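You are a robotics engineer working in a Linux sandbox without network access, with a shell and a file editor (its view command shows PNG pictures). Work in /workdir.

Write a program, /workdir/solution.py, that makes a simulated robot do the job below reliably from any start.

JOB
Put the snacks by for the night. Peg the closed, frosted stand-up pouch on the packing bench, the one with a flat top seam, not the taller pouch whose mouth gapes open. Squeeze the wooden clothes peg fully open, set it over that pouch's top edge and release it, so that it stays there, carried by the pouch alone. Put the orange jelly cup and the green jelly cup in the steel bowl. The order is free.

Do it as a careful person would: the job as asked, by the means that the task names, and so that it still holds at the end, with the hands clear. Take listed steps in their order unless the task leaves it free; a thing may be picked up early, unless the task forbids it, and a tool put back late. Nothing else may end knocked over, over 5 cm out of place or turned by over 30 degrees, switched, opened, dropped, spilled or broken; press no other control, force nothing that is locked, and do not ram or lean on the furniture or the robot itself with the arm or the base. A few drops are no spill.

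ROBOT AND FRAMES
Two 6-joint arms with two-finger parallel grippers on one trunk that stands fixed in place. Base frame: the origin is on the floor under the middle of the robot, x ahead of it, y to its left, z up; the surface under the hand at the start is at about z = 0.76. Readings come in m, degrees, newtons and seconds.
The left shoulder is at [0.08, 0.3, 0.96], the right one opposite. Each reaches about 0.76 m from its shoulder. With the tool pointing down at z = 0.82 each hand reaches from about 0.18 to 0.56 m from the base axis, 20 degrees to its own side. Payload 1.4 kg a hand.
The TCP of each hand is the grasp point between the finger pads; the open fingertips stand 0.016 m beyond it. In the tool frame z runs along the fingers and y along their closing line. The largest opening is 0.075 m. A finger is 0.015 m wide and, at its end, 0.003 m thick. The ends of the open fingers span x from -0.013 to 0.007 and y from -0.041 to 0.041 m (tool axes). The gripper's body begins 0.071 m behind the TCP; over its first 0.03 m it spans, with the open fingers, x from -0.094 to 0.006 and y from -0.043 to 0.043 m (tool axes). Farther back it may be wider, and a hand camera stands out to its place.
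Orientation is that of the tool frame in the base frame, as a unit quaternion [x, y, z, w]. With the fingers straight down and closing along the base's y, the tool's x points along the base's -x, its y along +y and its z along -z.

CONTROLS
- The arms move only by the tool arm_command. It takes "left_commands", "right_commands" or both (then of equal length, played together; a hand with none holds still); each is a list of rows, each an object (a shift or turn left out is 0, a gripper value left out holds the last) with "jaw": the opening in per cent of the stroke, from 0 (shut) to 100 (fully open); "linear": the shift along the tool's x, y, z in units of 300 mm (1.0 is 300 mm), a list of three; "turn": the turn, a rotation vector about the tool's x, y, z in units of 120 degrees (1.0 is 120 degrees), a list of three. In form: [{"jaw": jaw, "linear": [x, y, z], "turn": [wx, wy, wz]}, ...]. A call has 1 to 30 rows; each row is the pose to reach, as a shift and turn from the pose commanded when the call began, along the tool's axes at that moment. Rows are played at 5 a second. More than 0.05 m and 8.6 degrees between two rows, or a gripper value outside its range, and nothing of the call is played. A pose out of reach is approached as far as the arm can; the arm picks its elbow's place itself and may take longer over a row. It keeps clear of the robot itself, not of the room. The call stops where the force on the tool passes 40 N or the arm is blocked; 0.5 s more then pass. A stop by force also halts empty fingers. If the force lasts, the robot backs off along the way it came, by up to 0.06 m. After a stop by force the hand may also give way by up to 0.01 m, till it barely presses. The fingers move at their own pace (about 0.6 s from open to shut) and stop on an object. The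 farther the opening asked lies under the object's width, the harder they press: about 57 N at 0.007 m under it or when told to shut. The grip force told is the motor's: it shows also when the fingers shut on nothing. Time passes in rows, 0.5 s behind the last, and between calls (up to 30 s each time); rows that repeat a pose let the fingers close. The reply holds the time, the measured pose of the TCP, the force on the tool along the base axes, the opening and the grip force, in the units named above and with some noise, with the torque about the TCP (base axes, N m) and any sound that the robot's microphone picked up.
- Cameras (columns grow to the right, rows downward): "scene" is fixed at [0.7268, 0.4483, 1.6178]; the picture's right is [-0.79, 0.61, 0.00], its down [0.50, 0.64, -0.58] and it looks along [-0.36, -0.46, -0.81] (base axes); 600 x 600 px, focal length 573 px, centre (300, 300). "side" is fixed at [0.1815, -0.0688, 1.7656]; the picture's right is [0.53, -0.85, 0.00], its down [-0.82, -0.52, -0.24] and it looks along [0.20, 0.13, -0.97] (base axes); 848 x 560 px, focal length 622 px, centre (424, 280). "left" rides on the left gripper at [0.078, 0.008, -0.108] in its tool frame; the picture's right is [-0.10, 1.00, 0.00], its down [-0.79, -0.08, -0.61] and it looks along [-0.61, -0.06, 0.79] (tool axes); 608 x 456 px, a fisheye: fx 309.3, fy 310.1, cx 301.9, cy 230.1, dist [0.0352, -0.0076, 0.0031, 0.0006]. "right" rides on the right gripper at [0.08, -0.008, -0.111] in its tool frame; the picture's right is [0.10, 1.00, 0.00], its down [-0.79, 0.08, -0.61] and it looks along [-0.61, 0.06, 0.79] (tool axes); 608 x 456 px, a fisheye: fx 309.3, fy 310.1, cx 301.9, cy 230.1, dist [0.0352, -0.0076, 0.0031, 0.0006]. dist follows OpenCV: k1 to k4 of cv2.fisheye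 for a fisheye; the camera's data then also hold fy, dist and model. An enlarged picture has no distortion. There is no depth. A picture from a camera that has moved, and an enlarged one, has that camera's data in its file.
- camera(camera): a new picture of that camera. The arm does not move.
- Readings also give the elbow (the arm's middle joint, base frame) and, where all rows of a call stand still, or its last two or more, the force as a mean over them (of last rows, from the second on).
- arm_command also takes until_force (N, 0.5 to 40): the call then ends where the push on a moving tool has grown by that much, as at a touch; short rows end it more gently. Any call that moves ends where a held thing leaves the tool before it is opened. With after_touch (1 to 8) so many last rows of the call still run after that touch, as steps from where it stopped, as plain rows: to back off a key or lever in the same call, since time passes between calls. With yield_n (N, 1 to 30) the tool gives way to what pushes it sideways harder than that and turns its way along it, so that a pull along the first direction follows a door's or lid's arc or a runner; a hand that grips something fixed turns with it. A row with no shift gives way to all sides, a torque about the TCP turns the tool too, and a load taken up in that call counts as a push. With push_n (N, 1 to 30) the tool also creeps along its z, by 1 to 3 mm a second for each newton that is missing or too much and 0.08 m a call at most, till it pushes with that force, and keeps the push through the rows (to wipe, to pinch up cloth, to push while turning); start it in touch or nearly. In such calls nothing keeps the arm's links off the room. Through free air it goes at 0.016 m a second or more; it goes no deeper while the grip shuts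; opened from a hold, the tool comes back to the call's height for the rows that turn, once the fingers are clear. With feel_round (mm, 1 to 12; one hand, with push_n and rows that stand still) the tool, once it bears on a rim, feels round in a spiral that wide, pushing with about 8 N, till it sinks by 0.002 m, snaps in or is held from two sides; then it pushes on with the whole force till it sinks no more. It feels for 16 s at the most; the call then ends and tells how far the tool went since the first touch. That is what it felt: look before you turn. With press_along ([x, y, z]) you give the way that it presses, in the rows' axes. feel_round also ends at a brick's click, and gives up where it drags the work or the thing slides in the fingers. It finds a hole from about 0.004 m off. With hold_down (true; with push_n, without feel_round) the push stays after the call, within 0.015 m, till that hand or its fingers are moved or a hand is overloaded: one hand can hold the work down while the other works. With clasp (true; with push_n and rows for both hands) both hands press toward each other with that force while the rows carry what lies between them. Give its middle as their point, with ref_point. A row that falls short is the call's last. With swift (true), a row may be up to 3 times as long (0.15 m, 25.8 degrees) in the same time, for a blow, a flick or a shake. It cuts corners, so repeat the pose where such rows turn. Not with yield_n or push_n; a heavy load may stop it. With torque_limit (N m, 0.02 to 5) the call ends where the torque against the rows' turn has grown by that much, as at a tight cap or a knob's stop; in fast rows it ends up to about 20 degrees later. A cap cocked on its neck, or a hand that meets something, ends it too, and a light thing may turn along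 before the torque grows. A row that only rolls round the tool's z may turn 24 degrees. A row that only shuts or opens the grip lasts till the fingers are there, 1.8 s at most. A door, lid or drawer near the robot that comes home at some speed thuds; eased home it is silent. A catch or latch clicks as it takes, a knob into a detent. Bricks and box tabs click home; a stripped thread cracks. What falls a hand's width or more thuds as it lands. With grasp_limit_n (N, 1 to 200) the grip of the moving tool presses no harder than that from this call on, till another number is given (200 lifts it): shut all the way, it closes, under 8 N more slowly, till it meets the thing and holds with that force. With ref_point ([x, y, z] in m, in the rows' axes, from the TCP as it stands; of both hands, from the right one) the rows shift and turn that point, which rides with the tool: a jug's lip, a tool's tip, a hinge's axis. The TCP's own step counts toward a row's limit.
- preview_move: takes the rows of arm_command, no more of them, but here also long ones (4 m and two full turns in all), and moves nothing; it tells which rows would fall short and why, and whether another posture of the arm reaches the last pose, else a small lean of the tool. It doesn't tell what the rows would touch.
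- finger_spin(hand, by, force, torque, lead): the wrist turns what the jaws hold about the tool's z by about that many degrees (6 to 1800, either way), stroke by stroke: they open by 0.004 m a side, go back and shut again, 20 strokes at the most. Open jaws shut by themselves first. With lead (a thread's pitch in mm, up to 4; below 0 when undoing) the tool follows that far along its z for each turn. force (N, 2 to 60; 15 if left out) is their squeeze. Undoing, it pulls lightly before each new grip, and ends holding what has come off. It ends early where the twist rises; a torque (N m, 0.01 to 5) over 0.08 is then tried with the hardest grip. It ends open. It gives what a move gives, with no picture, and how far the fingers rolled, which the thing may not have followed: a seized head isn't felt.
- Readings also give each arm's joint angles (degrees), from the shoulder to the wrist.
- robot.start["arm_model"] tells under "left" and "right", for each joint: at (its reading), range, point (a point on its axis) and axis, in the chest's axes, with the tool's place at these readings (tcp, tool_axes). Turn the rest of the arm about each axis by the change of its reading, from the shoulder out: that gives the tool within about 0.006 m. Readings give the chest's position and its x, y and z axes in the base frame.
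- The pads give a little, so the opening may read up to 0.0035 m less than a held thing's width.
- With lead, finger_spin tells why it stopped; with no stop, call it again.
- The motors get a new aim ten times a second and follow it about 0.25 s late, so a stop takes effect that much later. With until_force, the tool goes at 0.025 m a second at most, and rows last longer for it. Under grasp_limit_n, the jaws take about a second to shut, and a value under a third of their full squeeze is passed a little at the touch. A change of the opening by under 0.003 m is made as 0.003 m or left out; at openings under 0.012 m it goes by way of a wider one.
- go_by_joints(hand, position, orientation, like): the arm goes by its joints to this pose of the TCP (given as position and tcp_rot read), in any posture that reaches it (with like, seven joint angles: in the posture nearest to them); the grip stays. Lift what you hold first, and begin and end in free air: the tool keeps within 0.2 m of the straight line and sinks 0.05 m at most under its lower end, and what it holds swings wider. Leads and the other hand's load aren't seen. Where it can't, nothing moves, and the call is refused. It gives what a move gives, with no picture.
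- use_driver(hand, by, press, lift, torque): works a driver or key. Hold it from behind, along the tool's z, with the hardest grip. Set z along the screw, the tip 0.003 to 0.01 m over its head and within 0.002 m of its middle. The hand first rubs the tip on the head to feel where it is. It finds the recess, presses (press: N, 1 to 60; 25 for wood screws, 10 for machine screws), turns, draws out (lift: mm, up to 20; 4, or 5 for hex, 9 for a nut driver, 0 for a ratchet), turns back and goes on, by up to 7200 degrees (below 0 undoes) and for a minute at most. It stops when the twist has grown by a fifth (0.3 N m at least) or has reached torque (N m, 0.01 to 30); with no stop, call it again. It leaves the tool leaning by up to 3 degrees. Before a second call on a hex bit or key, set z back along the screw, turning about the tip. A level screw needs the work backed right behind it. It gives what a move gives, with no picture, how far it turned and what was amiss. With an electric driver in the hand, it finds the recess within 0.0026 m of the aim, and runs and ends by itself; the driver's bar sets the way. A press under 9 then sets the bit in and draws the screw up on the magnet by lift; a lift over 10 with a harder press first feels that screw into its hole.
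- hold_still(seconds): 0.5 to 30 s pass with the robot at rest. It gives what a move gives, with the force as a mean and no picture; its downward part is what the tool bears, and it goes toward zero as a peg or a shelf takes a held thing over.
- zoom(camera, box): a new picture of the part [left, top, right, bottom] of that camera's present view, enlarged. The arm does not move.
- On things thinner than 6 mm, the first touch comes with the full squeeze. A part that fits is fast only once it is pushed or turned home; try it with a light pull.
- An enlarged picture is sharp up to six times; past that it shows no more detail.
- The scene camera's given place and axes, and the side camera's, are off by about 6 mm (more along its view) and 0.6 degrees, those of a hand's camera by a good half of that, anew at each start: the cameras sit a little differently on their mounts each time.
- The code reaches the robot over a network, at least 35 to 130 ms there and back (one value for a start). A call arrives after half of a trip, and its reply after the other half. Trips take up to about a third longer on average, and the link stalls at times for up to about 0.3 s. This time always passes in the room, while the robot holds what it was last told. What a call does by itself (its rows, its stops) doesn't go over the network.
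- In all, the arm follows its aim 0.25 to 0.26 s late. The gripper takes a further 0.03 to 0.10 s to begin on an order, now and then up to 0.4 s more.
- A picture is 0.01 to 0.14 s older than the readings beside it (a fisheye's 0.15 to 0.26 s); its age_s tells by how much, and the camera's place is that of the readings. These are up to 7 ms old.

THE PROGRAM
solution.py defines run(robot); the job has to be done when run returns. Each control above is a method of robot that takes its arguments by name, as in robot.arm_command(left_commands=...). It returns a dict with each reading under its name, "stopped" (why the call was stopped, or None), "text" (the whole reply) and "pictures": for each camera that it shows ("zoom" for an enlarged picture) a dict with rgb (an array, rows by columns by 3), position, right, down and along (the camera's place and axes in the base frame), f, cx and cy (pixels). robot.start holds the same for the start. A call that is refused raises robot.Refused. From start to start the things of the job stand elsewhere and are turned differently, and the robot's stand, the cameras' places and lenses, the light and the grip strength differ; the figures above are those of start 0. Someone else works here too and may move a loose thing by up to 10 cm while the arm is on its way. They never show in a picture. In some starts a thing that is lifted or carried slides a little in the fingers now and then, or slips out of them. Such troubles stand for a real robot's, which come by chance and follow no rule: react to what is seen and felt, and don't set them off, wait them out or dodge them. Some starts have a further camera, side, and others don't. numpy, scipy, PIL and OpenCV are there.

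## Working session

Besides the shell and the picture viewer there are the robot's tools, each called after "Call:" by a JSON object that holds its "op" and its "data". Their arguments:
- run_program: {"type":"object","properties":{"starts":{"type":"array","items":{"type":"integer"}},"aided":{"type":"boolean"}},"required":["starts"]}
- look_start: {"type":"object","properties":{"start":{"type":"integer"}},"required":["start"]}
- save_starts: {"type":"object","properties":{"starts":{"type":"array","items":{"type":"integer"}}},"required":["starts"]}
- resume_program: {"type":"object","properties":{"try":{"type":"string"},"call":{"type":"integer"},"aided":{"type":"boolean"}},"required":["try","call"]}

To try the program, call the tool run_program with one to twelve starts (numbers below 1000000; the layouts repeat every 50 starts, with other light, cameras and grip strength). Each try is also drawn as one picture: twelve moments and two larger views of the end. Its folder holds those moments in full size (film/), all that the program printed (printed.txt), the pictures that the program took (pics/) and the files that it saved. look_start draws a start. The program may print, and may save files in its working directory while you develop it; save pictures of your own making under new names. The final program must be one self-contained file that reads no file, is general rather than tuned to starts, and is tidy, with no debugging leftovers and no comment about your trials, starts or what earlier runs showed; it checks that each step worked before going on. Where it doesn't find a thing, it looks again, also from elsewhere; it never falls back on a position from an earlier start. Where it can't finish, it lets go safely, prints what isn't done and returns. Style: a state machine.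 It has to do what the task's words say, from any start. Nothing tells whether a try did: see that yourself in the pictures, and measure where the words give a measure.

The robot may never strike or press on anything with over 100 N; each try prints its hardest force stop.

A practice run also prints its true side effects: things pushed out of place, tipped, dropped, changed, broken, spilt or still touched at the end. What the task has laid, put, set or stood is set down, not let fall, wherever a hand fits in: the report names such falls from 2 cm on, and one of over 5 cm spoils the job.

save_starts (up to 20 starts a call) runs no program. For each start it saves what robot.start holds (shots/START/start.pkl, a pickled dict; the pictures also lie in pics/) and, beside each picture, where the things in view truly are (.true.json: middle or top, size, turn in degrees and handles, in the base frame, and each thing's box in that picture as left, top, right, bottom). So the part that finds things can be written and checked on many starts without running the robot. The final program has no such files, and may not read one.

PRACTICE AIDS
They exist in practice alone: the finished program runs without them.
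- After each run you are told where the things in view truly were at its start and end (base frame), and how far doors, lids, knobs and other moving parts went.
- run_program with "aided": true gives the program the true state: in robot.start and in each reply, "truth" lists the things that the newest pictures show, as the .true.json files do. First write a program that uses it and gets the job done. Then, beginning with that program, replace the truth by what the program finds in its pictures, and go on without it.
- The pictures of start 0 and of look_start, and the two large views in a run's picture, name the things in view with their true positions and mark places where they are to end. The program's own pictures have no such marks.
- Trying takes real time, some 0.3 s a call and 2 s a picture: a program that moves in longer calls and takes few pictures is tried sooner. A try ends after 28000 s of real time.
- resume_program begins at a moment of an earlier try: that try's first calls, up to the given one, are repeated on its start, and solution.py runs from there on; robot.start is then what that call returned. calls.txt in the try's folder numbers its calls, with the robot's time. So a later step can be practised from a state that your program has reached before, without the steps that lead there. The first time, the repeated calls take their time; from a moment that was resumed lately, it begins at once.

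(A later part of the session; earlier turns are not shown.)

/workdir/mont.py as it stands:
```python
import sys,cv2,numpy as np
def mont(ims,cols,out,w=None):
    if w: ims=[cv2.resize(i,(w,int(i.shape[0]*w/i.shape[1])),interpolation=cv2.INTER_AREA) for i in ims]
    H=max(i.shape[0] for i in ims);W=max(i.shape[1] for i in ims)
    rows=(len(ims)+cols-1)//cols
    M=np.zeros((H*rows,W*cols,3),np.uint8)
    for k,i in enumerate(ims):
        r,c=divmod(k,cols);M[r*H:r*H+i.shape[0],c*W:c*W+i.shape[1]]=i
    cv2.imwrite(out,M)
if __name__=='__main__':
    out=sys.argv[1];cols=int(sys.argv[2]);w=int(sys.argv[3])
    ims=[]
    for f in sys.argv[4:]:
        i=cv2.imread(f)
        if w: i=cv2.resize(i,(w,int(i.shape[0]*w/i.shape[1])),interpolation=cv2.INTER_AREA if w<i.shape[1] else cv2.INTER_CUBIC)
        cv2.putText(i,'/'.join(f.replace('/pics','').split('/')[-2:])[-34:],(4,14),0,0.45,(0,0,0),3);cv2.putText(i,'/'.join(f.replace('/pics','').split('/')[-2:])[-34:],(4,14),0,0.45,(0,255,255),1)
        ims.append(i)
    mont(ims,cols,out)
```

```bash
cd /workdir && sed -n 1,290p src/e_job.py
```

```text
# ------------------------------------------------------------------ the job

TASKS = {'green': 'the green jelly cup in the bowl', 'orange': 'the orange jelly cup in the bowl',
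         'peg': 'the peg on the closed pouch'}  # the peg comes last, so that nothing brushes it off
MOST_SETBACKS = 8  # for one task
GRIP_FORCE = {'peg': 200, **dict.fromkeys(CUPS, 18)}
GRIP_WIDTH = {'peg': (0.003, 0.0145), **dict.fromkeys(CUPS, (0.012, 0.042))}
SQUEEZE = 28  # newtons on the tails that keep the peg fully open
WIDTH_OPEN, WIDTH_EMPTY = 0.009, 0.0105  # the tails' width: under this fully open, over that shut on nothing
SEAM_MIDDLE = 0.001  # across the pouch, from the middle of its rolls
LOOKOUTS = ((0.4, 0.0), (0.4, 0.25), (0.4, -0.25), (0.58, 0.15), (0.58, -0.15))


def need(found, trouble):
    """The option that a planner has found, if it is fit."""
    merit, option = found
    if not np.isfinite(merit):
        raise Setback(trouble)
    return option


class Job:
    """A state machine: each state is a method that returns the next state."""

    def __init__(self, robot):
        self.robot, self.link = robot, Link(robot)
        self.arms = self.link.arms
        self.plan = Planner(self.arms)
        self.places = self.plan.places
        self.todo, self.given_up = list(TASKS), []
        self.setbacks, self.trouble = collections.Counter(), None
        self.task = self.todo[0]
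        self.arm = None  # the arm at work
        self.taker = self.slant = None  # the arm that will set the peg, and how it will hold it
        self.pouch = None  # the pouch's pose as that arm's camera sees it
        self.edge = 0.0  # the height of its top edge as felt, over the height as seen
        self.drift = 0.06  # how far the fixed cameras may still be off

    def run(self):
        state = self.prepare
        while state is not None:
            try:
                state = state()
            except (Setback, self.robot.Refused) as trouble:
                print(f'{state.__name__}: {trouble}')
                self.trouble = trouble
                self.setbacks[self.task] += 1
                state = self.recover if self.setbacks[self.task] < MOST_SETBACKS + 3 else None
        undone = [TASKS[name] for name in self.given_up + self.todo]
        print('Not done: ' + '; '.join(undone) if undone else 'All done.')

    # ---------------------------------------------------------- states

    def prepare(self):
        """Corrects the cameras, notes the sealer and takes the arms out of the view."""
        views = {name: View(picture, self.link.gains[name]) for name, picture in self.robot.start['pictures'].items()}
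        sealer = find_sealer(views.values())
        if sealer is not None:
            self.places['sealer'] = sealer
        for arm in self.arms.values():
            self.calibrate(arm)
            arm.follow([HOME])
        bowls = [self.locate('bowl', name, views[name]) for name in self.link.fixed]
        if len(bowls) == 2 and all(bowl is not None for bowl in bowls):
            self.link.offsets[self.link.fixed[1]][:2] = (at(bowls[0]) - at(bowls[1]))[:2]
        self.plan.map_bench(views[self.link.fixed[0]])
        return self.choose

    def choose(self):
        """Looks over the bench and picks what to do next."""
        if not self.todo:
            return None
        self.task = self.todo[0]
        self.survey()
        for name in ('pouch', 'bowl', self.task):
            if name not in self.places and name not in self.loads():
                self.search(name)
        if self.plan.in_bowl(self.task):
            self.todo.remove(self.task)
            return self.choose
        return self.deliver if self.loads() else self.inspect

    def inspect(self):
        """Looks at the thing from a safe distance; at the peg from its side, to tell tails from mouth."""
        name, place = self.task, self.places[self.task]
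        across = footprint(name, place)[0][:3, Y]

        def cost(toward_camera):
            return 8 * abs(abs(toward_camera @ across) - 0.72) if name == 'peg' else 1 - toward_camera[:, Z]

        if name == 'peg':
            self.choose_taker()
        options = []
        for arm in self.arms.values():
            merit, tool = self.plan.vantage(arm, at(place), cost, skip=(name,))
            options.append((merit + 2 * (arm is self.choose_grasp()[0]), (arm, tool)))
        self.arm, tool = need(max(options, key=first), f'no place to look at the {name} from')
        self.travel(self.arm, tool)
        self.survey()
        place = self.locate(name, self.arm.name, self.link.look(self.arm.name), at(self.places[name]), 0.12)
        if place is None:
            del self.places[name]
            raise Setback(f'the {name} is not where it was')
        self.anchor(name, place)
        if name == 'peg':
            self.note(name, orient_peg(self.link.look(self.arm.name, at(place), 0.05), place))
        return self.take

    def take(self):
        """Goes down onto the thing under the eye of the hand's camera, grips it and lifts it."""
        name = self.task
        arm, tool = self.choose_grasp()
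        if tool is None:
            raise Setback(f'no hand can get at the {name}')
        self.arm, grip = arm, inverse(tool) @ self.places[name]
        self.go_home(self.plan.other(arm))
        arm.grip(OPENING[name])
        self.travel(arm, tool @ shift(z=-0.05))
        for back, within in ((0.05, 0.015), (0.02, 0.002), (0, 0), (0, 0), (0, 0)):
            seen = self.track(arm, name, 0.02 + 0.8 * back)
            goal = pose(at(seen @ inverse(grip)), (self.places[name] @ inverse(grip))[:3, :3])
            if self.plan.clearance(arm, arm.solve(goal)[0], arm.width, (name, 'bench')) < -0.003:
                raise Setback(f'there is no room to take the {name}')
            if back:
                arm.place(goal @ shift(z=-back), within)
            elif norm(at(goal) - at(arm.tool)) < 0.0025:
                break
            else:
                arm.line(goal, 0.3)
        grip = inverse(arm.tool) @ seen
        grip[Y, 3] = 0
        arm.grip(0, GRIP_FORCE[name])
        arm.held = Held(name, grip)
        del self.places[name]
        self.feel_load(arm)
        arm.line(shift(z=0.03) @ arm.tool @ shift(z=-0.015))
        self.feel_load(arm)
        return self.deliver

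    def deliver(self):
        """Decides where the thing in the hand goes."""
        arm = self.arm
        if arm.held.squeezed:
            return self.hover
        if self.task == 'peg':
            return self.hand_over if arm is not self.taker and leans_off(arm.held.grip) else self.relay
        if arm is self.bowl_arm() or self.plan.into_bowl(arm, arm.held.grip)[0] > -2.5:
            return self.put_in_bowl
        return self.relay

    def relay(self):
        """Sets the thing down where the other hand gets at it."""
        self.set_down(self.arm)
        self.go_home(self.arm)
        return self.choose

    def put_in_bowl(self):
        """Lowers the cup into the bowl and lets go; the next look tells whether it is there."""
        arm = self.arm
        way = need(self.plan.into_bowl(arm, arm.held.grip), 'the bowl is out of reach')
        self.travel(arm, way[-1])
        self.feel_load(arm)
        bowl, quality = fit_bowl(self.link.look(arm.name), self.places['bowl'], (0.012, 0.012, 0.008, 3, 3, 1))
        if quality < 0.4 or apart(bowl, self.places['bowl']) > 0.03:
            raise Setback('the bowl is not where it was')
        self.anchor('bowl', bowl)
        way = need(self.plan.into_bowl(arm, arm.held.grip), 'the bowl is out of reach')
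        self.travel(arm, way[-1])
        for tool in way[-2:0:-1]:
            arm.place(tool, 0.004)
            self.feel_load(arm)
        arm.line(way[0], 0.3)
        self.release(arm, OPENING_IN_BOWL)
        for tool in way[1:]:
            arm.line(tool)
        self.go_home(arm)
        return self.choose

    def hand_over(self):
        """The other hand pinches the peg's tails, which opens it, and takes it over."""
        giver, taker, grip = self.arm, self.taker, tail_grip(self.slant)
        tool, peg = self.plan.meeting(giver, taker, grip)
        self.travel(giver, tool)
        peg = giver.tool @ inverse(tool) @ peg
        taker.grip(0.026)
        self.travel(taker, peg @ inverse(grip) @ shift(z=-0.06))
        for back, reach in ((0.035, 0.027), (0.012, 0.006), (0, 0.003), (0, 0), (0, 0), (0, 0)):
            self.feel_load(giver)
            view = self.link.look(taker.name, at(peg), 0.06)
            if reach:
                peg, quality = fit_peg(view, match_peg(view, peg, reach), (0.004, 0.008, 0.004, 2, 4, 3))
            else:
                peg, quality = fit_peg(view, peg, (0.002, 0.001, 0.002, 0.5, 1, 1))
            if quality < 0.45:
                raise Setback('the peg is not to be seen in the hand')
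            goal = peg @ inverse(grip)
            if not back and norm(at(goal) - at(taker.tool)) < 0.0017:
                break
            taker.place(goal @ shift(z=-back), 0.0015, 0.3)
        else:
            raise Setback('the hands do not come together')
        grip = inverse(taker.tool) @ peg
        if taker.grip(0) < GRIP_WIDTH['peg'][0]:
            raise Setback('the fingers have missed the tails')
        self.arm, taker.held = taker, Held('peg', grip, squeezed=True)
        self.release(giver, 0.03)
        taker.grip(0, SQUEEZE)
        giver.line(giver.tool @ shift(z=-0.05))
        self.see_load(taker, 0.002, 4)
        self.go_home(giver)
        return self.choose

    def hover(self):
        """Brings the open peg upright over the pouch's top edge."""
        arm = self.arm
        merit, seat = self.plan.onto_pouch(arm, arm.held.grip)
        if not np.isfinite(merit):
            raise BadGrip('the top of the pouch is out of reach')
        tool = self.places['pouch'] @ seat @ inverse(arm.held.grip @ MOUTH)
        self.travel(arm, shift(z=0.03) @ tool @ shift(z=-0.02))
        self.pouch = self.places['pouch']
        for height, reach in ((0.022, 0.03), (0.014, 0.01), (0.014, 0.008)):
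            self.see_load(arm)
            mouth = self.see_mouth(arm, reach)
            goal = self.pouch @ shift(0, SEAM_MIDDLE + 0.005, height) @ seat
            arm.place(goal @ inverse(self.pouch @ mouth) @ arm.tool, 0.002, 0.3)
        return self.feel_edge

    def feel_edge(self):
        """Lets one jaw land on the top edge, which tells its height better than the camera does."""
        self.edge = 0.003
        for aside in (0.005, -0.005):
            height, landed = self.lower(aside, -0.005)
            if landed and height < 0.0065:
                self.edge = height
                return self.straddle
        raise Setback("the pouch's top edge is not to be felt")

    def straddle(self):
        """Lowers the peg's mouth over the seam; where a jaw lands on the edge, tries beside it."""
        for aside in 0.0015 * np.array([0, 1, -1, 2, -2]):
            height, landed = self.lower(aside, self.edge - BITE)
            if not landed:
                return self.let_go
        raise Setback('the peg does not go over the seam')

    def let_go(self):
        """Eases the squeeze until the peg's spring bears on the seam, then opens the fingers."""
        arm = self.arm
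        arm.grip(0, 14)
        if arm.grip(0, 6) > WIDTH_EMPTY:
            arm.grip(0)
            arm.grip(0, SQUEEZE)
            raise Setback("the seam is not between the peg's jaws")
        self.places['peg'] = arm.tool @ arm.held.grip
        self.release(arm, 0.02)
        arm.grip(0.045)
        self.back_off(arm, (0.03, 0), (0.02, 0.03))
        return self.check_peg

    def check_peg(self):
        """Waits a little and looks whether the pouch carries the peg."""
        arm, peg = self.arm, self.places['peg']
        self.robot.hold_still(seconds=4)
        view = self.link.look(arm.name, at(peg), 0.07)
        seen, quality = fit_peg(view, match_peg(view, peg, 0.009, PEG_ON_SEAM), (0.002, 0.002, 0.002, 2, 3, 3), PEG_ON_SEAM)
        self.back_off(arm, (0.02, 0.04), (0, 0.04), (0.03, 0))
        self.go_home(arm)
        if quality < 0.6:
            del self.places['peg']
            raise Setback('the peg has not stayed on the pouch')
        self.todo.remove('peg')
        return self.choose

    def recover(self):
        """Frees the arms after a setback; keeps a well held thing for another go."""
        count = self.setbacks[self.task]
        for arm in sorted(self.arms.values(), key=lambda arm: arm.held is not None):
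            if arm.held is not None and not self.bears(arm):
                arm.held = None
            if arm.held is None and arm.width < 0.02:
                arm.grip(0.044)
            if self.plan.clearance(arm, arm.joints, arm.width) < 0.015:
                passing = arm.held is None and self.loads()
                self.back_off(arm, *([(0.06, 0)] if passing else []), (0.01, 0.04), (0, 0.03), (0.04, 0))
            if arm.held is not None and (isinstance(self.trouble, BadGrip) or count % 3 == 0 or count >= MOST_SETBACKS):
                self.set_down(arm)
            self.go_home(arm)
        if count >= MOST_SETBACKS:
            self.todo.remove(self.task)
```

```bash
cd /workdir && sed -n 290,540p src/e_job.py; cat src/z_debug.py; cat lg.sh ed.py exp.sh
```

```text
            self.todo.remove(self.task)
            self.given_up.append(self.task)
        return self.choose

    # ---------------------------------------------------------- choosing

    def bowl_arm(self):
        return min(self.arms.values(), key=lambda arm: apart(arm.frames(HOME)[0], self.places['bowl']))

    def choose_taker(self):
        """Picks the arm that will set the peg, and the peg's slant in its hand."""
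        options = [(self.plan.onto_pouch(arm, tail_grip(slant))[0] - abs(slant - 38) / 80, (arm, slant))
                   for arm in self.arms.values() for slant in range(30, 76, 5)]
        self.taker, self.slant = need(max(options, key=first), 'the top of the pouch is out of reach')

    def direct_grasp(self, place):
        """The arm that can take the thing straight on to its goal, with its grasp's merit and pose."""
        arm = self.plan.other(self.taker) if self.task == 'peg' else self.bowl_arm()
        return arm, *self.plan.grasp(arm, self.task, place, passing=True)

    def choose_grasp(self):
        """The arm and the tool's pose for taking the thing, by way of a relay if that is much easier."""
        arm, merit, tool = self.direct_grasp(self.places[self.task])
        options = [(merit + 2, (arm, tool))]
        for arm in self.arms.values():
            merit, tool = self.plan.grasp(arm, self.task, self.places[self.task])
            options.append((merit, (arm, tool)))
        return max(options, key=first)[1]

    # ---------------------------------------------------------- finding things

    def calibrate(self, arm):
        """Corrects the place of the hand's camera by where it shows the fingertips."""
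        for _ in range(4):
            view = self.link.look(arm.name, at(arm.tool @ shift(0.006, 0, 0.016)), 0.058)
            tips = find_fingertips(view, arm.tool, arm.width)
            if tips is not None:
                true, rays = tips[0], tips[1] - at(view.frame)
                rays /= norm(rays, axis=1, keepdims=True)
                across = np.eye(3) - rays[:, :, None] * rays[:, None, :]
                camera = np.linalg.solve(across.sum(0), np.einsum('kij,kj->i', across, true))
                if norm(across[0] @ (true[0] - camera)) < 0.0008 and norm(camera - at(view.frame)) < 0.016:
                    self.link.offsets[arm.name] += (camera - at(view.frame)) @ arm.tool[:3, :3]
                    return
            arm.line(shift(-0.01, 0, 0.035) @ arm.tool)

    def locate(self, name, camera, view, around=(0.5, 0.0), half=0.42):
        """A thing's pose as one camera sees it, or None."""
        tilt, height = (3, 0.012) if camera in self.arms else (0.6, 0.002)
        doubt = (0.01, 0.01, height, tilt, tilt, 5)
        if name in CUPS:
            inside = cup_in_bowl(view, name, self.places['bowl']) if 'bowl' in self.places else None
            if inside is not None:
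                return inside
            fits = (fit_any_cup(self.link.look(camera, at(guess), 0.05), name, guess, doubt)
                    for guess in rough_cups(view, name, around, half)[:3])
        elif name == 'peg':
            fits = (fit_lying_peg(self.link.look(camera, at(guess), 0.06), guess, doubt)
                    for guess in rough_pegs(view, around, half))
        elif name == 'bowl':
            fits = (fit_bowl(view, guess, doubt) for guess in rough_bowls(view, around, half))
        else:
            guesses = sorted(rough_pouches(view, around, half), key=lambda guess: norm(at(guess)[:2] - around[:2]))
            closes = ((self.link.look(camera, at(guess), 0.1), guess) for guess in guesses[:3])
            fits = (fit_pouch(close, match_pouch(close, guess, 0.045, range(0, 360, 3)), doubt)
                    for close, guess in closes)
        return next((place for place, quality in fits if quality > 0.6), None)

    def note(self, name, place):
        self.places[name] = settle(name, place)

    def survey(self):
        """Looks anew, with the fixed cameras, for all that stands on the bench; what is hidden keeps its place."""
        wanted = [name for name in ('bowl', 'pouch', *TASKS) if name not in self.loads()]
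        for camera in self.link.fixed:
            if wanted:
                view = self.link.look(camera)
                self.plan.map_bench(view)
            for name in list(wanted):
                place = self.locate(name, camera, view)
                if place is not None:
                    self.note(name, place)
                    wanted.remove(name)

    def search(self, name):
        """Looks for a thing with a hand's camera from several places, and with the fixed cameras again."""
        points = [np.r_[spot, BENCH] for spot in LOOKOUTS]
        if name in CUPS:
            points.insert(0, at(self.places['bowl']) - BOWL_DEPTH * UP)
        for point in points:
            options = [(*self.plan.vantage(arm, point, lambda toward: 3 - 3 * toward[:, Z], (0.36, 0.42), ('bowl',)), arm)
                       for arm in self.arms.values() if arm.held is None]
            merit, tool, arm = max(options, key=first)
            if np.isfinite(merit):
                self.travel(arm, tool)
                self.survey()
                place = self.locate(name, arm.name, self.link.look(arm.name), point, 0.2)
                if place is not None:
                    self.note(name, place)
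                self.go_home(arm)
            if name in self.places:
                return
        raise Setback(f'the {name} is not to be found')

    def anchor(self, name, place):
        """Takes a hand camera's word for where a thing is; a small difference applies to all known places."""
        move = (at(place) - at(self.places[name])) * [1, 1, 0]
        if norm(move) < self.drift:
            self.drift = 0.03
            for known in self.places:
                self.places[known] = pose(move) @ self.places[known]
            self.plan.map_frame = pose(move) @ self.plan.map_frame
            for camera in self.link.fixed:
                self.link.offsets[camera] += move
        self.note(name, place)

    def track(self, arm, name, reach):
        """The pose of a cup or the peg, seen from close by."""
        known = self.places[name]
        foot, rest = footprint(name, known)
        view = self.link.look(arm.name, at(known), 0.04 + reach)
        doubt = (0.008, 0.008, 0.008, 3, 3, 4)
        if name == 'peg':
            roughs, fit = rough_pegs(view, at(foot), 0.04 + reach), lambda guess: fit_lying_peg(view, guess, doubt)
        else:
            roughs, fit = rough_cups(view, name, at(foot), 0.03 + reach), lambda guess: fit_cup(view, name, guess, doubt)
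        guesses = [known, *(pose(at(level(rough, BENCH)), foot[:3, :3]) @ rest for rough in roughs[:1])]
        place, quality = max(map(fit, guesses), key=second)
        if quality < 0.5 or apart(place, known) > reach:
            raise Setback(f'the {name} is not where it was')
        self.anchor(name, place)
        return place

    def see_load(self, arm, depth=0.0003, slant=1.5):
        """Measures anew how the squeezed peg sits between the fingers, with these doubts."""
        self.feel_load(arm)
        if arm.width > WIDTH_OPEN:
            raise BadGrip('the peg is not fully open')
        grip = arm.held.grip
        peg = arm.tool @ pose(at(grip) * [1, 0, 1], tail_grip(np.degrees(np.arctan2(grip[X, X], grip[Z, X])))[:3, :3])
        view = self.link.look(arm.name, at(peg), 0.055)
        peg, quality = fit_peg(view, peg, (0.003, depth, 0.0006, 0.5, 0.8, slant), PEG_OPEN)
        if quality < 0.45:
            raise BadGrip('the peg does not sit well in the hand')
        arm.held = Held('peg', inverse(arm.tool) @ peg, squeezed=True)

    def see_mouth(self, arm, reach=0.0):
        """The pose of the held peg's mouth in the pouch's frame; with a reach, the pouch is sought anew."""
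        peg = arm.tool @ arm.held.grip
        view = self.link.look(arm.name, (at(peg) + at(self.pouch)) / 2, 0.065 + reach)
        if reach:
            pouch, quality = fit_pouch(view, match_pouch(view, self.pouch, reach, range(-8, 9, 2)), (0.005, 0.005, 0.008, 3, 3, 3))
        else:
            pouch, quality = fit_pouch(view, match_pouch(view, self.pouch, 0.008, [0]), (0.005, 0.005, 0.003, 0.2, 0.5, 1))
        if quality < 0.35:
            raise Setback('the pouch is not where it was')
        seen = fit_peg(view, peg, (0.002, 0.0003, 0.001, 0.5, 1, 1), PEG_OPEN)[0]
        if not reach and abs(at(seen @ MOUTH) - at(peg @ MOUTH))[Z] > 0.002:
            raise Setback('the peg has slid in the fingers')
        self.pouch = pouch
        self.anchor('pouch', pouch)
        return inverse(pouch) @ peg @ MOUTH

    # ---------------------------------------------------------- moving and holding

    def travel(self, arm, goal):
        joints = goal if goal.ndim == 1 else arm.solve(goal)[0]
        stopped = arm.follow(self.plan.route(arm, joints), 1.0 if arm.held is None else 0.7)
        if stopped:
            raise Setback(f'the {arm.name} arm stopped: {stopped}')

    def go_home(self, arm):
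        if norm(arm.joints - HOME) > 4:
            self.travel(arm, HOME)

    def back_off(self, arm, *moves):
        """Makes the first of these moves (back along the fingers, up) that is within reach."""
        for back, up in moves:
            goal = shift(z=up) @ arm.tool @ shift(z=-back)
            if arm.solve(goal)[1] > 1:
                arm.line(goal, 0.3)
                return

    def lower(self, aside, floor):
        """Steers the peg's mouth down to a height over the top edge, aside from the seam's middle.

        Returns the height reached, and whether a jaw has landed on the edge before that.
        """
        arm, rising, pushed, mark = self.arm, True, 0.0, np.inf
        for _ in range(36):
            across, height = at(self.see_mouth(arm))[1:] - (SEAM_MIDDLE + aside, SEAM_TOP)
            above = height - self.edge
            rising = rising and above < 0.002
            if height < mark - 0.0007:
                pushed, mark = 0.0, height
            if rising:
                rise, across, mark = 0.004, 0.0, np.inf
            elif abs(height - floor) < 0.0007 or pushed > 0.0025:
                return height, pushed > 0.0025
            elif height < floor:
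                rise, mark = 0.001, np.inf
            elif 0.0008 < above < 0.004 and abs(across) > 0.0007:
                rise = 0.0
            else:
                rise = -np.clip(0.4 * above, 0.001, 0.004)
                pushed -= max(rise, -0.0012)
            steering = above > 0.0008 and abs(across) > 0.0004
            stopped = arm.creep(arm.held.grip @ MOUTH, rise, self.pouch[:3, Y], -across * steering)
            if stopped:
                raise Setback(f'the {arm.name} arm stopped: {stopped}')
        raise Setback('the peg does not come to rest over the seam')

    def loads(self):
        return [arm.held.name for arm in self.arms.values() if arm.held is not None]

    def bears(self, arm):
        least, most = GRIP_WIDTH[arm.held.name]
        return least < arm.width < most

    def feel_load(self, arm):
        if not self.bears(arm):
            raise Setback(f'the {arm.held.name} is not in the {arm.name} hand')

    def release(self, arm, width):
        arm.grip(width)
        arm.held = None

    def set_down(self, arm):
        name = arm.held.name
        found = self.plan.onto_bench(arm, lambda place: self.direct_grasp(place)[1])
        tool = need(found, f'no place to set the {name} down')
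        self.travel(arm, shift(z=0.05) @ tool)
        arm.place(shift(z=0.015) @ tool)
        arm.line(shift(z=-0.003) @ tool, 0.2)
        self.note(name, arm.tool @ arm.held.grip)
        self.release(arm, OPENING[name])
        self.back_off(arm, (0.02, 0.03), (0, 0.04))


def run(robot):
    Job(robot).run()


# ---- development hooks
import functools, pickle, time as _time, traceback
np.set_printoptions(precision=1, suppress=True, linewidth=200)
_S = dict(n=0, truth=None, link=None, pic=0)
def _true(name):
    key = dict(green='jelly cup', orange='jelly cup', peg='clothes peg', pouch='green wafer roll pouch', bowl='steel mixing bowl')[name]
    return [t for t in (_S['truth'] or []) if t['name'] == key]
class _Spy:
    def __init__(s, r): s.r = r; s.start = r.start; s.Refused = r.Refused
    def __getattr__(s, k):
        f = getattr(s.r, k)
        def g(**kw):
            o = f(**kw); _S['n'] += 1
            if 'truth' in o and o.get('pictures'): _S['truth'] = o['truth']
            if o.get('pictures'): _S['cam'] = kw['camera']
            if o.get('stopped'): print('   STOP', o['stopped'])
            if 'sound' in o.get('text', '') or 'heard' in o.get('text', ''): print('   SOUND', [l for l in o['text'].split('\n') if 'sound' in l or 'heard' in l])
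            return o
        return g
def _wrap_fit(fname, pieces, name):
    f = globals()[fname]
    def g(view, *a, **k):
        place, q = f(view, *a, **k)
        nm = a[0] if name is None else name
        cam = _S.get('cam'); txt = ''
        T = _true(nm)
        if T and 'yaw' in T[0]:
            t = min(T, key=lambda t: norm(np.array(t['centre']) - at(place)))
            dz = dict(green=0.011, orange=0.011, peg=-0.003, pouch=-0.0245, bowl=-0.045)[nm]
            txt = f" err {(at(place) + [0, 0, dz] - t['centre']) * 1000} yaw {(heading(place) - t['yaw'] + 180) % 360 - 180:.1f} ttilt {t['tilt']}"
        if cam in ('left', 'right'):
            txt += f" intool {at(inverse(_S['link'].arms[cam].tool) @ place) * 1000} up {place[2, :3] * 57.3}"
        _S['pic'] += 1
        print(f"  [{_S['n']}] #{_S['pic']} {cam} {nm} q={q:.2f} at {at(place) * 1000}{txt}")
        if cam not in ('left', 'right') and q > 0.8: return place, q
        im = np.ascontiguousarray((view.rgb[..., ::-1] * 255).astype(np.uint8))
        P = pieces(a, k)
        pts = carry(place, outline(view, P, place, 0.0015 if nm != 'bowl' else 0.008) if P else np.r_[ROLL_ENDS, grid(np.linspace(-.065, .065, 40), [0], [SEAM_TOP]).T])
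        for u in view.project(pts).clip(-5000, 5000): cv2.circle(im, np.int32(np.round(u * 8)), 10, (0, 0, 255), -1, cv2.LINE_AA, 3)
        cv2.imwrite(f"fit{_S['pic']:03d}_{cam}_{nm}_{q:.2f}.jpg", im)
        if cam in ('left', 'right') or q < 0.6:
            pickle.dump(dict(f=fname, data=view.data, frame=view.frame, gain=_S['link'].gains[cam], a=a, k=k, out=(place, q), truth=T, tool=_S['link'].arms[cam].tool if cam in ('left', 'right') else None), open(f"fit{_S['pic']:03d}.pkl", 'wb'))
        return place, q
    globals()[fname] = g
_wrap_fit('fit_cup', lambda a, k: CUP, None)
_wrap_fit('fit_peg', lambda a, k: peg_slats(a[2] if len(a) > 2 else 0), 'peg')
_wrap_fit('fit_lying_peg', lambda a, k: peg_slats(), 'peg')
_wrap_fit('fit_bowl', lambda a, k: [circle(BOWL_RIM, count=72)], 'bowl')
_wrap_fit('fit_pouch', lambda a, k: None, 'pouch')
def _wrap(cls, name, after=None):
    f = getattr(cls, name)
    @functools.wraps(f)
    def g(s, *a, **k):
        if after is None: print(f"[{_S['n']}] t={s.link.readings['time']} {name.upper()} {s.todo} {s.arm and s.arm.name}")
        o = f(s, *a, **k)
        if after: print(f"  [{_S['n']}] {name}", after(s, a, o))
        return o
    setattr(cls, name, g)
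for _n in ('prepare', 'choose', 'inspect', 'take', 'relay', 'put_in_bowl', 'hand_over', 'hover', 'feel_edge', 'straddle', 'let_go', 'check_peg', 'recover', 'search'):
    if hasattr(Job, _n): _wrap(Job, _n)
_wrap(Arm, 'grip', lambda s, a, o: f"{s.name} {a} -> {o} F={s.link.readings[s.name + '_grasp_force']}")
_wrap(Arm, 'line', lambda s, a, o: f"{s.name} left {untwist(inverse(s.tool) @ a[0]) * [1000, 1000, 1000, 1, 1, 1]} F={s.link.readings[s.name + '_contact_force']} w={s.width}")
_wrap(Job, 'calibrate', lambda s, a, o: s.link.offsets[a[0].name] * 1000)
_wrap(Job, 'lower', lambda s, a, o: f'{np.array(a) * 1000} -> {o[0] * 1000:.1f} {o[1]}')
_wrap(Job, 'choose_taker', lambda s, a, o: f'{s.taker.name} {s.slant}')
for _n in ('into_bowl', 'onto_bench', 'vantage'): _wrap(Planner, _n, lambda s, a, o: f'{a[0].name} {o[0]:.2f}')
def _mouth(s, a, o):
    txt = f"{(at(o) - [0, 0, SEAM_TOP]) * 1000} tip {o[Y, X] * 57.3:.1f} lean {o[X, X] * 57.3:.1f} skew {o[Y, Y] * 57.3:.1f} w={a[0].width}"
    j, p = [t for t in _S['truth'] or [] if t['name'] == 'clothes peg jaw'], _true('pouch')
    if j and p and 'yaw' in p[0]:
        F = shift(*p[0]['centre']) @ turn(Z, p[0]['yaw'])
        if F[:3, X] @ s.pouch[:3, X] < 0: F = F @ turn(Z, 180)
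        tv = carry(inverse(F), [j[0]['pivot']])[0] - [0, 0, 0.116]
        ev = at(o @ inverse(MOUTH)) - [0, 0, SEAM_TOP + 0.036]
        txt += f" | pivot est {ev * 1000} true {tv * 1000} jaw {j[0]['now']} ptilt {p[0]['tilt']}"
    elif p: txt += ' SOFT' * ('yaw' not in p[0])
    return txt
_wrap(Job, 'see_mouth', _mouth)
_wrap(Arm, 'creep', lambda s, a, o: f"rise {a[1] * 1000:.1f} across {a[3] * 1000:.1f} F={s.link.readings[s.name + '_contact_force']}")
_fe = fork_evidence
def fork_evidence(v, p):
    o = _fe(v, p); print(f'  fork {o:.3f}'); return o
def run(robot):
    import io, contextlib
    with open('log.txt', 'w', buffering=1) as log, contextlib.redirect_stdout(log):
        job = Job(_Spy(robot)); _S['link'] = job.link
        if os.environ.get('X') or os.path.exists('/workdir/todo.txt'): job.todo = open('/workdir/todo.txt').read().split()
        try: job.run()
        except Exception: traceback.print_exc(file=log)
    L = open('log.txt').read().split('\n')
    print('\n'.join(l[:150] for l in L if l and not l.startswith(('[', '  [', '  fork', '   SOUND')))[-500:])
import os
#!/bin/sh
# lg.sh run from to [pattern to drop]
awk -v a=$2 -v b=$3 '{ if (match($0,/\[[0-9]+\]/)) n=substr($0,RSTART+1,RLENGTH-2)+0; if (n>=a && n<=b) print }' runs/$1/log.txt | grep -vE " side | scene |${4:-ZZZ}" | sed -E 's/ +/ /g; s/ttilt/tt/; s/ptilt/pt/' | cut -c1-${5:-170}
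def sub(path, old, new, count=1):
    path = f'/workdir/src/{path}'
    s = open(path).read()
    assert old in s, (path, old[:70])
    open(path, 'w').write(s.replace(old, new, count))
def between(path, a, b, new):
    path = f'/workdir/src/{path}'
    s = open(path).read()
    i = s.index(a); j = s.index(b, i + 1)
    open(path, 'w').write(s[:i] + new + s[j:])
A, B, C, D, E, G = 'a_geometry.py', 'b_vision.py', 'c_arm.py', 'd_plan.py', 'e_job.py', 'z_debug.py'
#!/bin/sh
cd /workdir; cat src/[a-e]_*.py exp_head.py $1 > solution.py
```

```bash
cd /workdir && ls runs | tail -8; ls runs/053* | head -20; for d in runs/053*; do echo $d; done; cat mouth.py
```

```text
052_start2
053_start0
053_start14
053_start2
053_start5
054_start0
055_start0
056_start3
runs/053_start0:
calls.txt
film
film.png
fit001.pkl
fit001_right_bowl_0.97.jpg
fit002.pkl
fit002_right_bowl_0.91.jpg
fit013.pkl
fit013_right_green_0.95.jpg
fit014.pkl
fit014_right_green_0.98.jpg
fit015.pkl
fit015_right_green_0.98.jpg
fit016.pkl
fit016_right_green_0.98.jpg
fit017.pkl
fit017_right_green_0.98.jpg
fit018.pkl
fit018_right_green_0.89.jpg
runs/053_start0
runs/053_start14
runs/053_start2
runs/053_start5
import sys,re
# compact view of the seating: per step est y,z | true y,z
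L=open(f'runs/{sys.argv[1]}/log.txt').read().split('\n');o=''
num=lambda s:[float(x) for x in s.split()]
for l in L:
    m=re.search(r'\[(\d+)\] see_mouth \[(.*?)\] tip (\S+) lean (\S+) skew (\S+) w=(\S+)(?: \| pivot est \[(.*?)\] true \[(.*?)\] jaw (\S+) ptilt (\S+))?',l)
    if m:
        e=num(m[2]);o+=f' ({e[1]:.1f},{e[2]:.1f}'
        if m[7]: t=num(m[8]);p=num(m[7]);o+=f'|{t[1]-p[1]+e[1]:.1f},{t[2]:.0f}'+(f' pt{m[10]}' if m[10]!='0' else '')
        elif 'SOFT' in l:o+=' SOFT'
        o+=')';last=m
    elif 'creep' in l:
        m=re.search(r'rise (\S+) across (\S+)',l);o+=f'{float(m[1]):+.0f}' if len(sys.argv)>2 else ''
    elif re.search(r'HOVER|FEEL|STRADDLE|LET_GO|CHECK',l):o+='\n'+re.sub(r' t=\S+| \[\'.*','',l)
    elif ' lower ' in l:o+=f' => {l.split("lower")[1]} x{num(last[2])[0]:.0f} tip{last[3]} lean{last[4]} skew{last[5]}\n    '
    elif re.search(r'grip \w+ \(0, (14|6)\)',l):o+=' '+l.split('->')[1]
    elif re.match('[a-z_]+:',l) and o:o+='\n'+l
print(o)
```

```bash
cd /workdir && grep -nE "^\[|^[a-z_]+:" runs/053_start5/log.txt | cut -c1-110 | sed -n 1,90p
```

```text
1:[0] t=0.0 PREPARE ['green', 'orange', 'peg'] None
6:[4] t=5.3 CHOOSE ['green', 'orange', 'peg'] None
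12:[9] t=5.3 INSPECT ['green', 'orange', 'peg'] None
21:[17] t=10.7 TAKE ['green', 'orange', 'peg'] right
38:[29] t=27.2 PUT_IN_BOWL ['green', 'orange', 'peg'] right
50:[41] t=53.6 CHOOSE ['green', 'orange', 'peg'] right
55:[45] t=53.6 CHOOSE ['orange', 'peg'] right
60:[49] t=53.6 INSPECT ['orange', 'peg'] right
78:[58] t=61.3 TAKE ['orange', 'peg'] right
93:[70] t=81.4 PUT_IN_BOWL ['orange', 'peg'] right
104:[82] t=108.0 CHOOSE ['orange', 'peg'] right
108:[85] t=108.0 CHOOSE ['peg'] right
112:[88] t=108.0 INSPECT ['peg'] right
124:[95] t=114.6 TAKE ['peg'] left
142:[108] t=135.8 RELAY ['peg'] left
149:[115] t=150.9 CHOOSE ['peg'] left
153:[118] t=150.9 INSPECT ['peg'] left
165:[125] t=156.0 TAKE ['peg'] right
179:[135] t=171.5 HAND_OVER ['peg'] right
202:[160] t=211.7 CHOOSE ['peg'] left
205:[162] t=211.7 HOVER ['peg'] left
220:[171] t=223.7 FEEL_EDGE ['peg'] left
257:[188] t=238.0 STRADDLE ['peg'] left
338:[226] t=270.3 LET_GO ['peg'] left
344:let_go: the seam is not between the peg's jaws
345:[230] t=275.6 RECOVER ['peg'] left
347:[232] t=282.1 CHOOSE ['peg'] left
350:[234] t=282.1 HOVER ['peg'] left
353:hover: the pouch is not where it was
354:[237] t=287.5 RECOVER ['peg'] left
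355:[238] t=292.7 CHOOSE ['peg'] left
358:[240] t=292.7 HOVER ['peg'] left
361:hover: the pouch is not where it was
362:[243] t=298.2 RECOVER ['peg'] left
368:[251] t=322.7 CHOOSE ['peg'] left
372:[254] t=322.7 INSPECT ['peg'] left
384:[261] t=328.9 TAKE ['peg'] right
404:take: the peg is not in the right hand
405:[276] t=350.8 RECOVER ['peg'] right
407:[278] t=356.0 CHOOSE ['peg'] right
411:[281] t=356.0 INSPECT ['peg'] right
423:[288] t=362.2 TAKE ['peg'] right
443:take: the peg is not in the right hand
444:[303] t=385.1 RECOVER ['peg'] right
447:[306] t=392.3 CHOOSE ['peg'] right
451:[309] t=392.3 INSPECT ['peg'] right
458:inspect: the peg is not where it was
459:[314] t=398.2 RECOVER ['peg'] right
460:[315] t=404.4 CHOOSE ['peg'] right
464:[318] t=404.4 INSPECT ['peg'] right
471:inspect: the peg is not where it was
472:[323] t=410.6 RECOVER ['peg'] right
473:[324] t=416.5 CHOOSE ['peg'] right
477:[327] t=416.5 INSPECT ['peg'] right
484:inspect: the peg is not where it was
485:[332] t=422.7 RECOVER ['peg'] right
486:[333] t=429.0 CHOOSE [] right
```

```bash
cd /workdir && grep -nE "^\[|^[a-z_]+:" runs/053_start0/log.txt | cut -c1-110 | sed -n 1,90p
```

```text
1:[0] t=0.0 PREPARE ['green', 'orange', 'peg'] None
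6:[4] t=5.2 CHOOSE ['green', 'orange', 'peg'] None
12:[9] t=5.2 INSPECT ['green', 'orange', 'peg'] None
21:[17] t=11.1 TAKE ['green', 'orange', 'peg'] right
36:[28] t=27.3 PUT_IN_BOWL ['green', 'orange', 'peg'] right
47:[39] t=51.4 CHOOSE ['green', 'orange', 'peg'] right
52:[43] t=51.4 CHOOSE ['orange', 'peg'] right
57:[47] t=51.4 INSPECT ['orange', 'peg'] right
65:[54] t=57.9 TAKE ['orange', 'peg'] left
83:[66] t=74.3 RELAY ['orange', 'peg'] left
90:[74] t=100.4 CHOOSE ['orange', 'peg'] left
95:[78] t=100.4 INSPECT ['orange', 'peg'] left
103:[85] t=105.4 TAKE ['orange', 'peg'] right
116:[96] t=121.0 PUT_IN_BOWL ['orange', 'peg'] right
128:[108] t=143.5 CHOOSE ['orange', 'peg'] right
132:[111] t=143.5 CHOOSE ['peg'] right
136:[114] t=143.5 INSPECT ['peg'] right
150:[123] t=151.8 TAKE ['peg'] right
151:take: no hand can get at the peg
152:[123] t=151.8 RECOVER ['peg'] right
153:[124] t=160.0 CHOOSE ['peg'] right
157:[127] t=160.0 INSPECT ['peg'] right
172:[138] t=166.0 TAKE ['peg'] right
190:[151] t=190.6 HAND_OVER ['peg'] right
212:[176] t=236.8 CHOOSE ['peg'] left
215:[178] t=236.8 HOVER ['peg'] left
232:[189] t=249.1 FEEL_EDGE ['peg'] left
281:[212] t=267.6 STRADDLE ['peg'] left
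426:[281] t=327.6 LET_GO ['peg'] left
432:let_go: the seam is not between the peg's jaws
433:[285] t=333.0 RECOVER ['peg'] left
435:[287] t=338.5 CHOOSE ['peg'] left
438:[289] t=338.5 HOVER ['peg'] left
441:hover: the pouch is not where it was
442:[292] t=342.6 RECOVER ['peg'] left
448:[300] t=369.2 CHOOSE ['peg'] left
452:[303] t=369.2 INSPECT ['peg'] left
465:[312] t=374.3 TAKE ['peg'] left
486:[329] t=403.0 HAND_OVER ['peg'] right
502:[347] t=437.4 CHOOSE ['peg'] left
505:[349] t=437.4 HOVER ['peg'] left
508:hover: the pouch is not where it was
509:[353] t=446.2 RECOVER ['peg'] left
510:[354] t=449.7 CHOOSE ['peg'] left
513:[356] t=449.7 HOVER ['peg'] left
516:hover: the pouch is not where it was
517:[359] t=453.9 RECOVER ['peg'] left
518:[360] t=457.5 CHOOSE ['peg'] left
521:[362] t=457.5 HOVER ['peg'] left
524:hover: the pouch is not where it was
525:[365] t=461.5 RECOVER ['peg'] left
531:[373] t=487.7 CHOOSE ['peg'] left
535:[376] t=487.7 INSPECT ['peg'] left
547:[383] t=492.6 TAKE ['peg'] left
567:[399] t=518.8 RELAY ['peg'] right
576:[408] t=535.4 CHOOSE ['peg'] right
580:[411] t=535.4 INSPECT ['peg'] right
592:[418] t=540.7 TAKE ['peg'] left
611:[433] t=566.2 HAND_OVER ['peg'] right
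623:hand_over: the peg is not to be seen in the hand
624:[447] t=590.9 RECOVER ['peg'] right
626:[451] t=605.6 CHOOSE ['peg'] right
629:[453] t=605.6 HAND_OVER ['peg'] right
637:hand_over: the peg is not to be seen in the hand
638:[463] t=626.0 RECOVER ['peg'] right
646:[472] t=651.9 CHOOSE [] right
```

```bash
cd /workdir && ./lg.sh 053_start5 243 315 "vantage|fork" 200
```

```text
 [243] #173 left pouch q=0.00 at [631.3 22.8 864.5] err [ 21.3 -52.2 0. ] yaw 8.5 tt 0 intool [ 84.2 16. 145.3] up [ 0. 0. 57.3]
hover: the pouch is not where it was
[243] t=298.2 RECOVER ['peg'] left
 [243] onto_bench left -1.95
 [246] line left left [ 0.2 -1.6 1.2 0.4 0.1 -0. ] F=[0.3, 1.6, 1.7] w=0.0086
 [247] line left left [-0.1 0.5 1.7 0.1 0.1 0.1] F=[-0.4, 1.0, 2.4] w=0.0086
 [248] grip left (0.028,) -> 0.0285 F=0.0
 [249] line left left [ 1. -0.1 -5.6 -0.7 -0.2 -0.4] F=[0.7, -0.6, -2.0] w=0.0285
[251] t=322.7 CHOOSE ['peg'] left
[254] t=322.7 INSPECT ['peg'] left
 [254] choose_taker left 50
 [260] #180 right peg q=0.71 at [370.6 -3.1 757.8] err [-11.4 33.9 -10.2] yaw -3.1 tt 90 intool [-75.3 57.2 229.1] up [ 0.2 -23.6 52.2]
[261] t=328.9 TAKE ['peg'] right
 [262] grip right (0.028,) -> 0.0273 F=0.1
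 [264] #181 right peg q=0.91 at [378.7 -37. 768.1] err [-3.3 -0. 0.1] yaw 179.7 tt 90 intool [-12.4 -29.9 61. ] up [ 6.7 -1.4 56.9]
 [264] #182 right peg q=0.95 at [394.9 -30.5 755.4] err [ 12.9 6.5 -12.6] yaw 179.8 tt 90 intool [-24.5 -32.4 78.5] up [ 6.6 0.3 56.9]
 [265] line right left [-2.6 -0.1 -1.8 -0.6 -0.2 -0.1] F=[1.3, 2.4, 0.1] w=0.0273
 [266] #183 right peg q=0.83 at [377.6 -40.3 769.8] err [-4.4 -3.3 1.8] yaw -179.0 tt 90 intool [-5.5 1.5 50.2] up [ 7.5 9.2 56.1]
 [266] #184 right peg q=0.94 at [371.7 -44.3 779.2] err [-10.3 -7.3 11.2] yaw -178.6 tt 90 intool [-2. 1.1 39. ] up [15.1 -1.1 55.3]
 [267] line right left [ 2.3 -0.6 2.3 0.3 0.5 -0.2] F=[1.0, 2.0, 0.0] w=0.0273
 [268] line right left [1.9 0.8 0.1 0.1 0.4 0.1] F=[-2.1, -0.9, 0.6] w=0.0273
 [269] line right left [-1.6 -0.6 0.1 0. -0.2 0.2] F=[0.2, -1.1, 1.8] w=0.0273
 [270] #185 right peg q=0.97 at [366.1 -47.4 780. ] err [-15.9 -10.4 12. ] yaw -178.5 tt 90 intool [-9. 0.3 41.7] up [11.9 -0. 56. ]
 [270] #186 right peg q=0.90 at [384.1 -33.4 763.7] err [ 2.1 3.6 -4.3] yaw -178.2 tt 90 intool [-24.9 1.6 64.7] up [ 9.8 6.5 56.1]
 [271] line right left [ 0. -0.2 0.7 -0. -0.2 -0.3] F=[0.1, -0.9, 1.5] w=0.0273
 [272] #187 right peg q=0.98 at [372.6 -42.2 775.1] err [-9.4 -5.2 7.1] yaw -177.9 tt 90 intool [-20.5 0.5 31.9] up [13.8 -2.8 55.5]
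 [272] #188 right peg q=0.95 at [368.2 -45.4 775.5] err [-13.8 -8.4 7.5] yaw -178.6 tt 90 intool [-15.5 0.2 29.7] up [ 9.7 1.3 56.5]
 [273] line right left [-2.2 0.6 -1.2 -0. -0.1 -0. ] F=[-4.1, -2.5, 1.0] w=0.0273
 [274] #189 right peg q=0.95 at [369.3 -46.5 776. ] err [-12.7 -9.5 8. ] yaw -178.6 tt 90 intool [-11.2 -0.4 20.4] up [10.4 -0.9 56.3]
 [274] #190 right peg q=0.93 at [372.7 -43.7 772.5] err [-9.3 -6.7 4.5] yaw -178.7 tt 90 intool [-14.1 -0.1 25.2] up [ 8.5 1.7 56.6]
 [275] line right left [ 1.2 0.3 -0.1 0. 0.3 0. ] F=[1.1, 1.3, -1.4] w=0.0273
 [276] grip right (0, 200) -> 0.0 F=39.7
take: the peg is not in the right hand
[276] t=350.8 RECOVER ['peg'] right
 [277] grip right (0.044,) -> 0.0441 F=0.0
[278] t=356.0 CHOOSE ['peg'] right
[281] t=356.0 INSPECT ['peg'] right
 [281] choose_taker left 50
 [287] #197 right peg q=0.65 at [374.6 -22.8 765.4] err [-7.4 14.2 -2.6] yaw 0.9 tt 90 intool [-88.4 37.1 215.9] up [ -1.3 -23.7 52.1]
[288] t=362.2 TAKE ['peg'] right
 [289] grip right (0.028,) -> 0.0281 F=0.2
 [291] #198 right peg q=0.89 at [380.2 -35.5 768.1] err [-1.8 1.5 0.1] yaw -178.9 tt 90 intool [-20.2 -10.4 63.4] up [10.9 -7.9 55.7]
 [291] #199 right peg q=1.00 at [363.7 -46.7 786.2] err [-18.3 -9.7 18.2] yaw -179.2 tt 90 intool [ -7.4 -10.3 39.7] up [17.6 0.5 54.5]
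 [292] line right left [ 1.8 -0.2 0.3 -0.2 0.3 -0. ] F=[4.6, 4.4, -0.6] w=0.0281
 [293] #200 right peg q=0.99 at [363.9 -50.8 788.4] err [-18.1 -13.8 20.4] yaw -179.0 tt 90 intool [-8.4 -3.6 72.7] up [17.9 0.5 54.4]
 [293] #201 right peg q=0.97 at [363.7 -50.9 788.6] err [-18.3 -13.9 20.6] yaw -178.9 tt 90 intool [-8.3 -3.6 72.4] up [18. 0.1 54.4]
 [294] line right left [-0.7 0. 2.6 -0.1 -0.2 0. ] F=[-1.1, -0.1, 2.1] w=0.0281
 [295] line right left [-2.6 0.2 -1.3 -0.3 -0.6 0.1] F=[-1.2, -0.8, 0.7] w=0.0281
 [296] line right left [ 0.8 0.3 -1.9 0.1 0.3 -0.1] F=[2.2, 2.2, -1.2] w=0.0281
 [297] line right left [-0.3 -1.7 0.4 0.3 0.1 0.1] F=[0.5, -0.4, -3.0] w=0.0281
 [298] #202 right peg q=0.97 at [369.3 -44.8 780.3] err [-12.7 -7.8 12.3] yaw -178.0 tt 90 intool [-16.4 -0.2 55.9] up [15.4 -2.5 55.1]
 [298] #203 right peg q=0.97 at [364.5 -48.6 782.5] err [-17.5 -11.6 14.5] yaw -178.6 tt 90 intool [-11.4 -0.6 51.6] up [12.5 0.7 55.9]
 [299] line right left [ 2.4 1.4 1.6 -0.1 0.4 -0.4] F=[-0.9, 0.2, 3.0] w=0.0281
 [300] #204 right peg q=0.98 at [371.6 -45. 776.2] err [-10.4 -8. 8.2] yaw -178.2 tt 90 intool [-16.8 0.3 34.3] up [13.3 -2.9 55.7]
 [300] #205 right peg q=0.94 at [368.4 -47.6 776.7] err [-13.6 -10.6 8.7] yaw -178.9 tt 90 intool [-13. -0. 32.3] up [10.3 1.1 56.4]
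 [301] line right left [-2.7 -0.9 -1. -0.2 -0.4 0.2] F=[-2.6, -0.9, 0.7] w=0.0281
 [302] #206 right peg q=0.96 at [369.4 -46.5 775.8] err [-12.6 -9.5 7.8] yaw -178.7 tt 90 intool [-13.8 -0.2 22.4] up [ 9.9 -0.3 56.4]
 [302] #207 right peg q=0.89 at [385.7 -34. 764.5] err [ 3.7 3. -3.5] yaw -178.3 tt 90 intool [-29.4 0.8 39.9] up [ 9.8 5.1 56.2]
 [303] grip right (0, 200) -> 0.0 F=39.8
take: the peg is not in the right hand
[303] t=385.1 RECOVER ['peg'] right
 [304] grip right (0.044,) -> 0.0445 F=0.0
 [305] line right left [-1.3 1.2 -0.5 0.1 -0.4 -0.1] F=[-0.4, -0.1, -2.0] w=0.0445
[306] t=392.3 CHOOSE ['peg'] right
[309] t=392.3 INSPECT ['peg'] right
 [309] choose_taker left 50
inspect: the peg is not where it was
[314] t=398.2 RECOVER ['peg'] right
[315] t=404.4 CHOOSE ['peg'] right
```

```bash
cd /workdir && ls runs/053_start5/fit18*.jpg runs/053_start5/fit19[0-9]*.jpg && python3 mont.py v/m.jpg 3 500 runs/053_start5/fit180_*.jpg runs/053_start5/fit182_*.jpg runs/053_start5/fit184_*.jpg runs/053_start5/fit187_*.jpg runs/053_start5/fit189_*.jpg runs/053_start5/fit197_*.jpg
```

```text
runs/053_start5/fit180_right_peg_0.71.jpg
runs/053_start5/fit181_right_peg_0.91.jpg
runs/053_start5/fit182_right_peg_0.95.jpg
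runs/053_start5/fit183_right_peg_0.83.jpg
runs/053_start5/fit184_right_peg_0.94.jpg
runs/053_start5/fit185_right_peg_0.97.jpg
runs/053_start5/fit186_right_peg_0.90.jpg
runs/053_start5/fit187_right_peg_0.98.jpg
runs/053_start5/fit188_right_peg_0.95.jpg
runs/053_start5/fit189_right_peg_0.95.jpg
runs/053_start5/fit190_right_peg_0.93.jpg
runs/053_start5/fit193_side_peg_0.78.jpg
runs/053_start5/fit196_side_peg_0.78.jpg
runs/053_start5/fit197_right_peg_0.65.jpg
runs/053_start5/fit198_right_peg_0.89.jpg
runs/053_start5/fit199_right_peg_1.00.jpg
```

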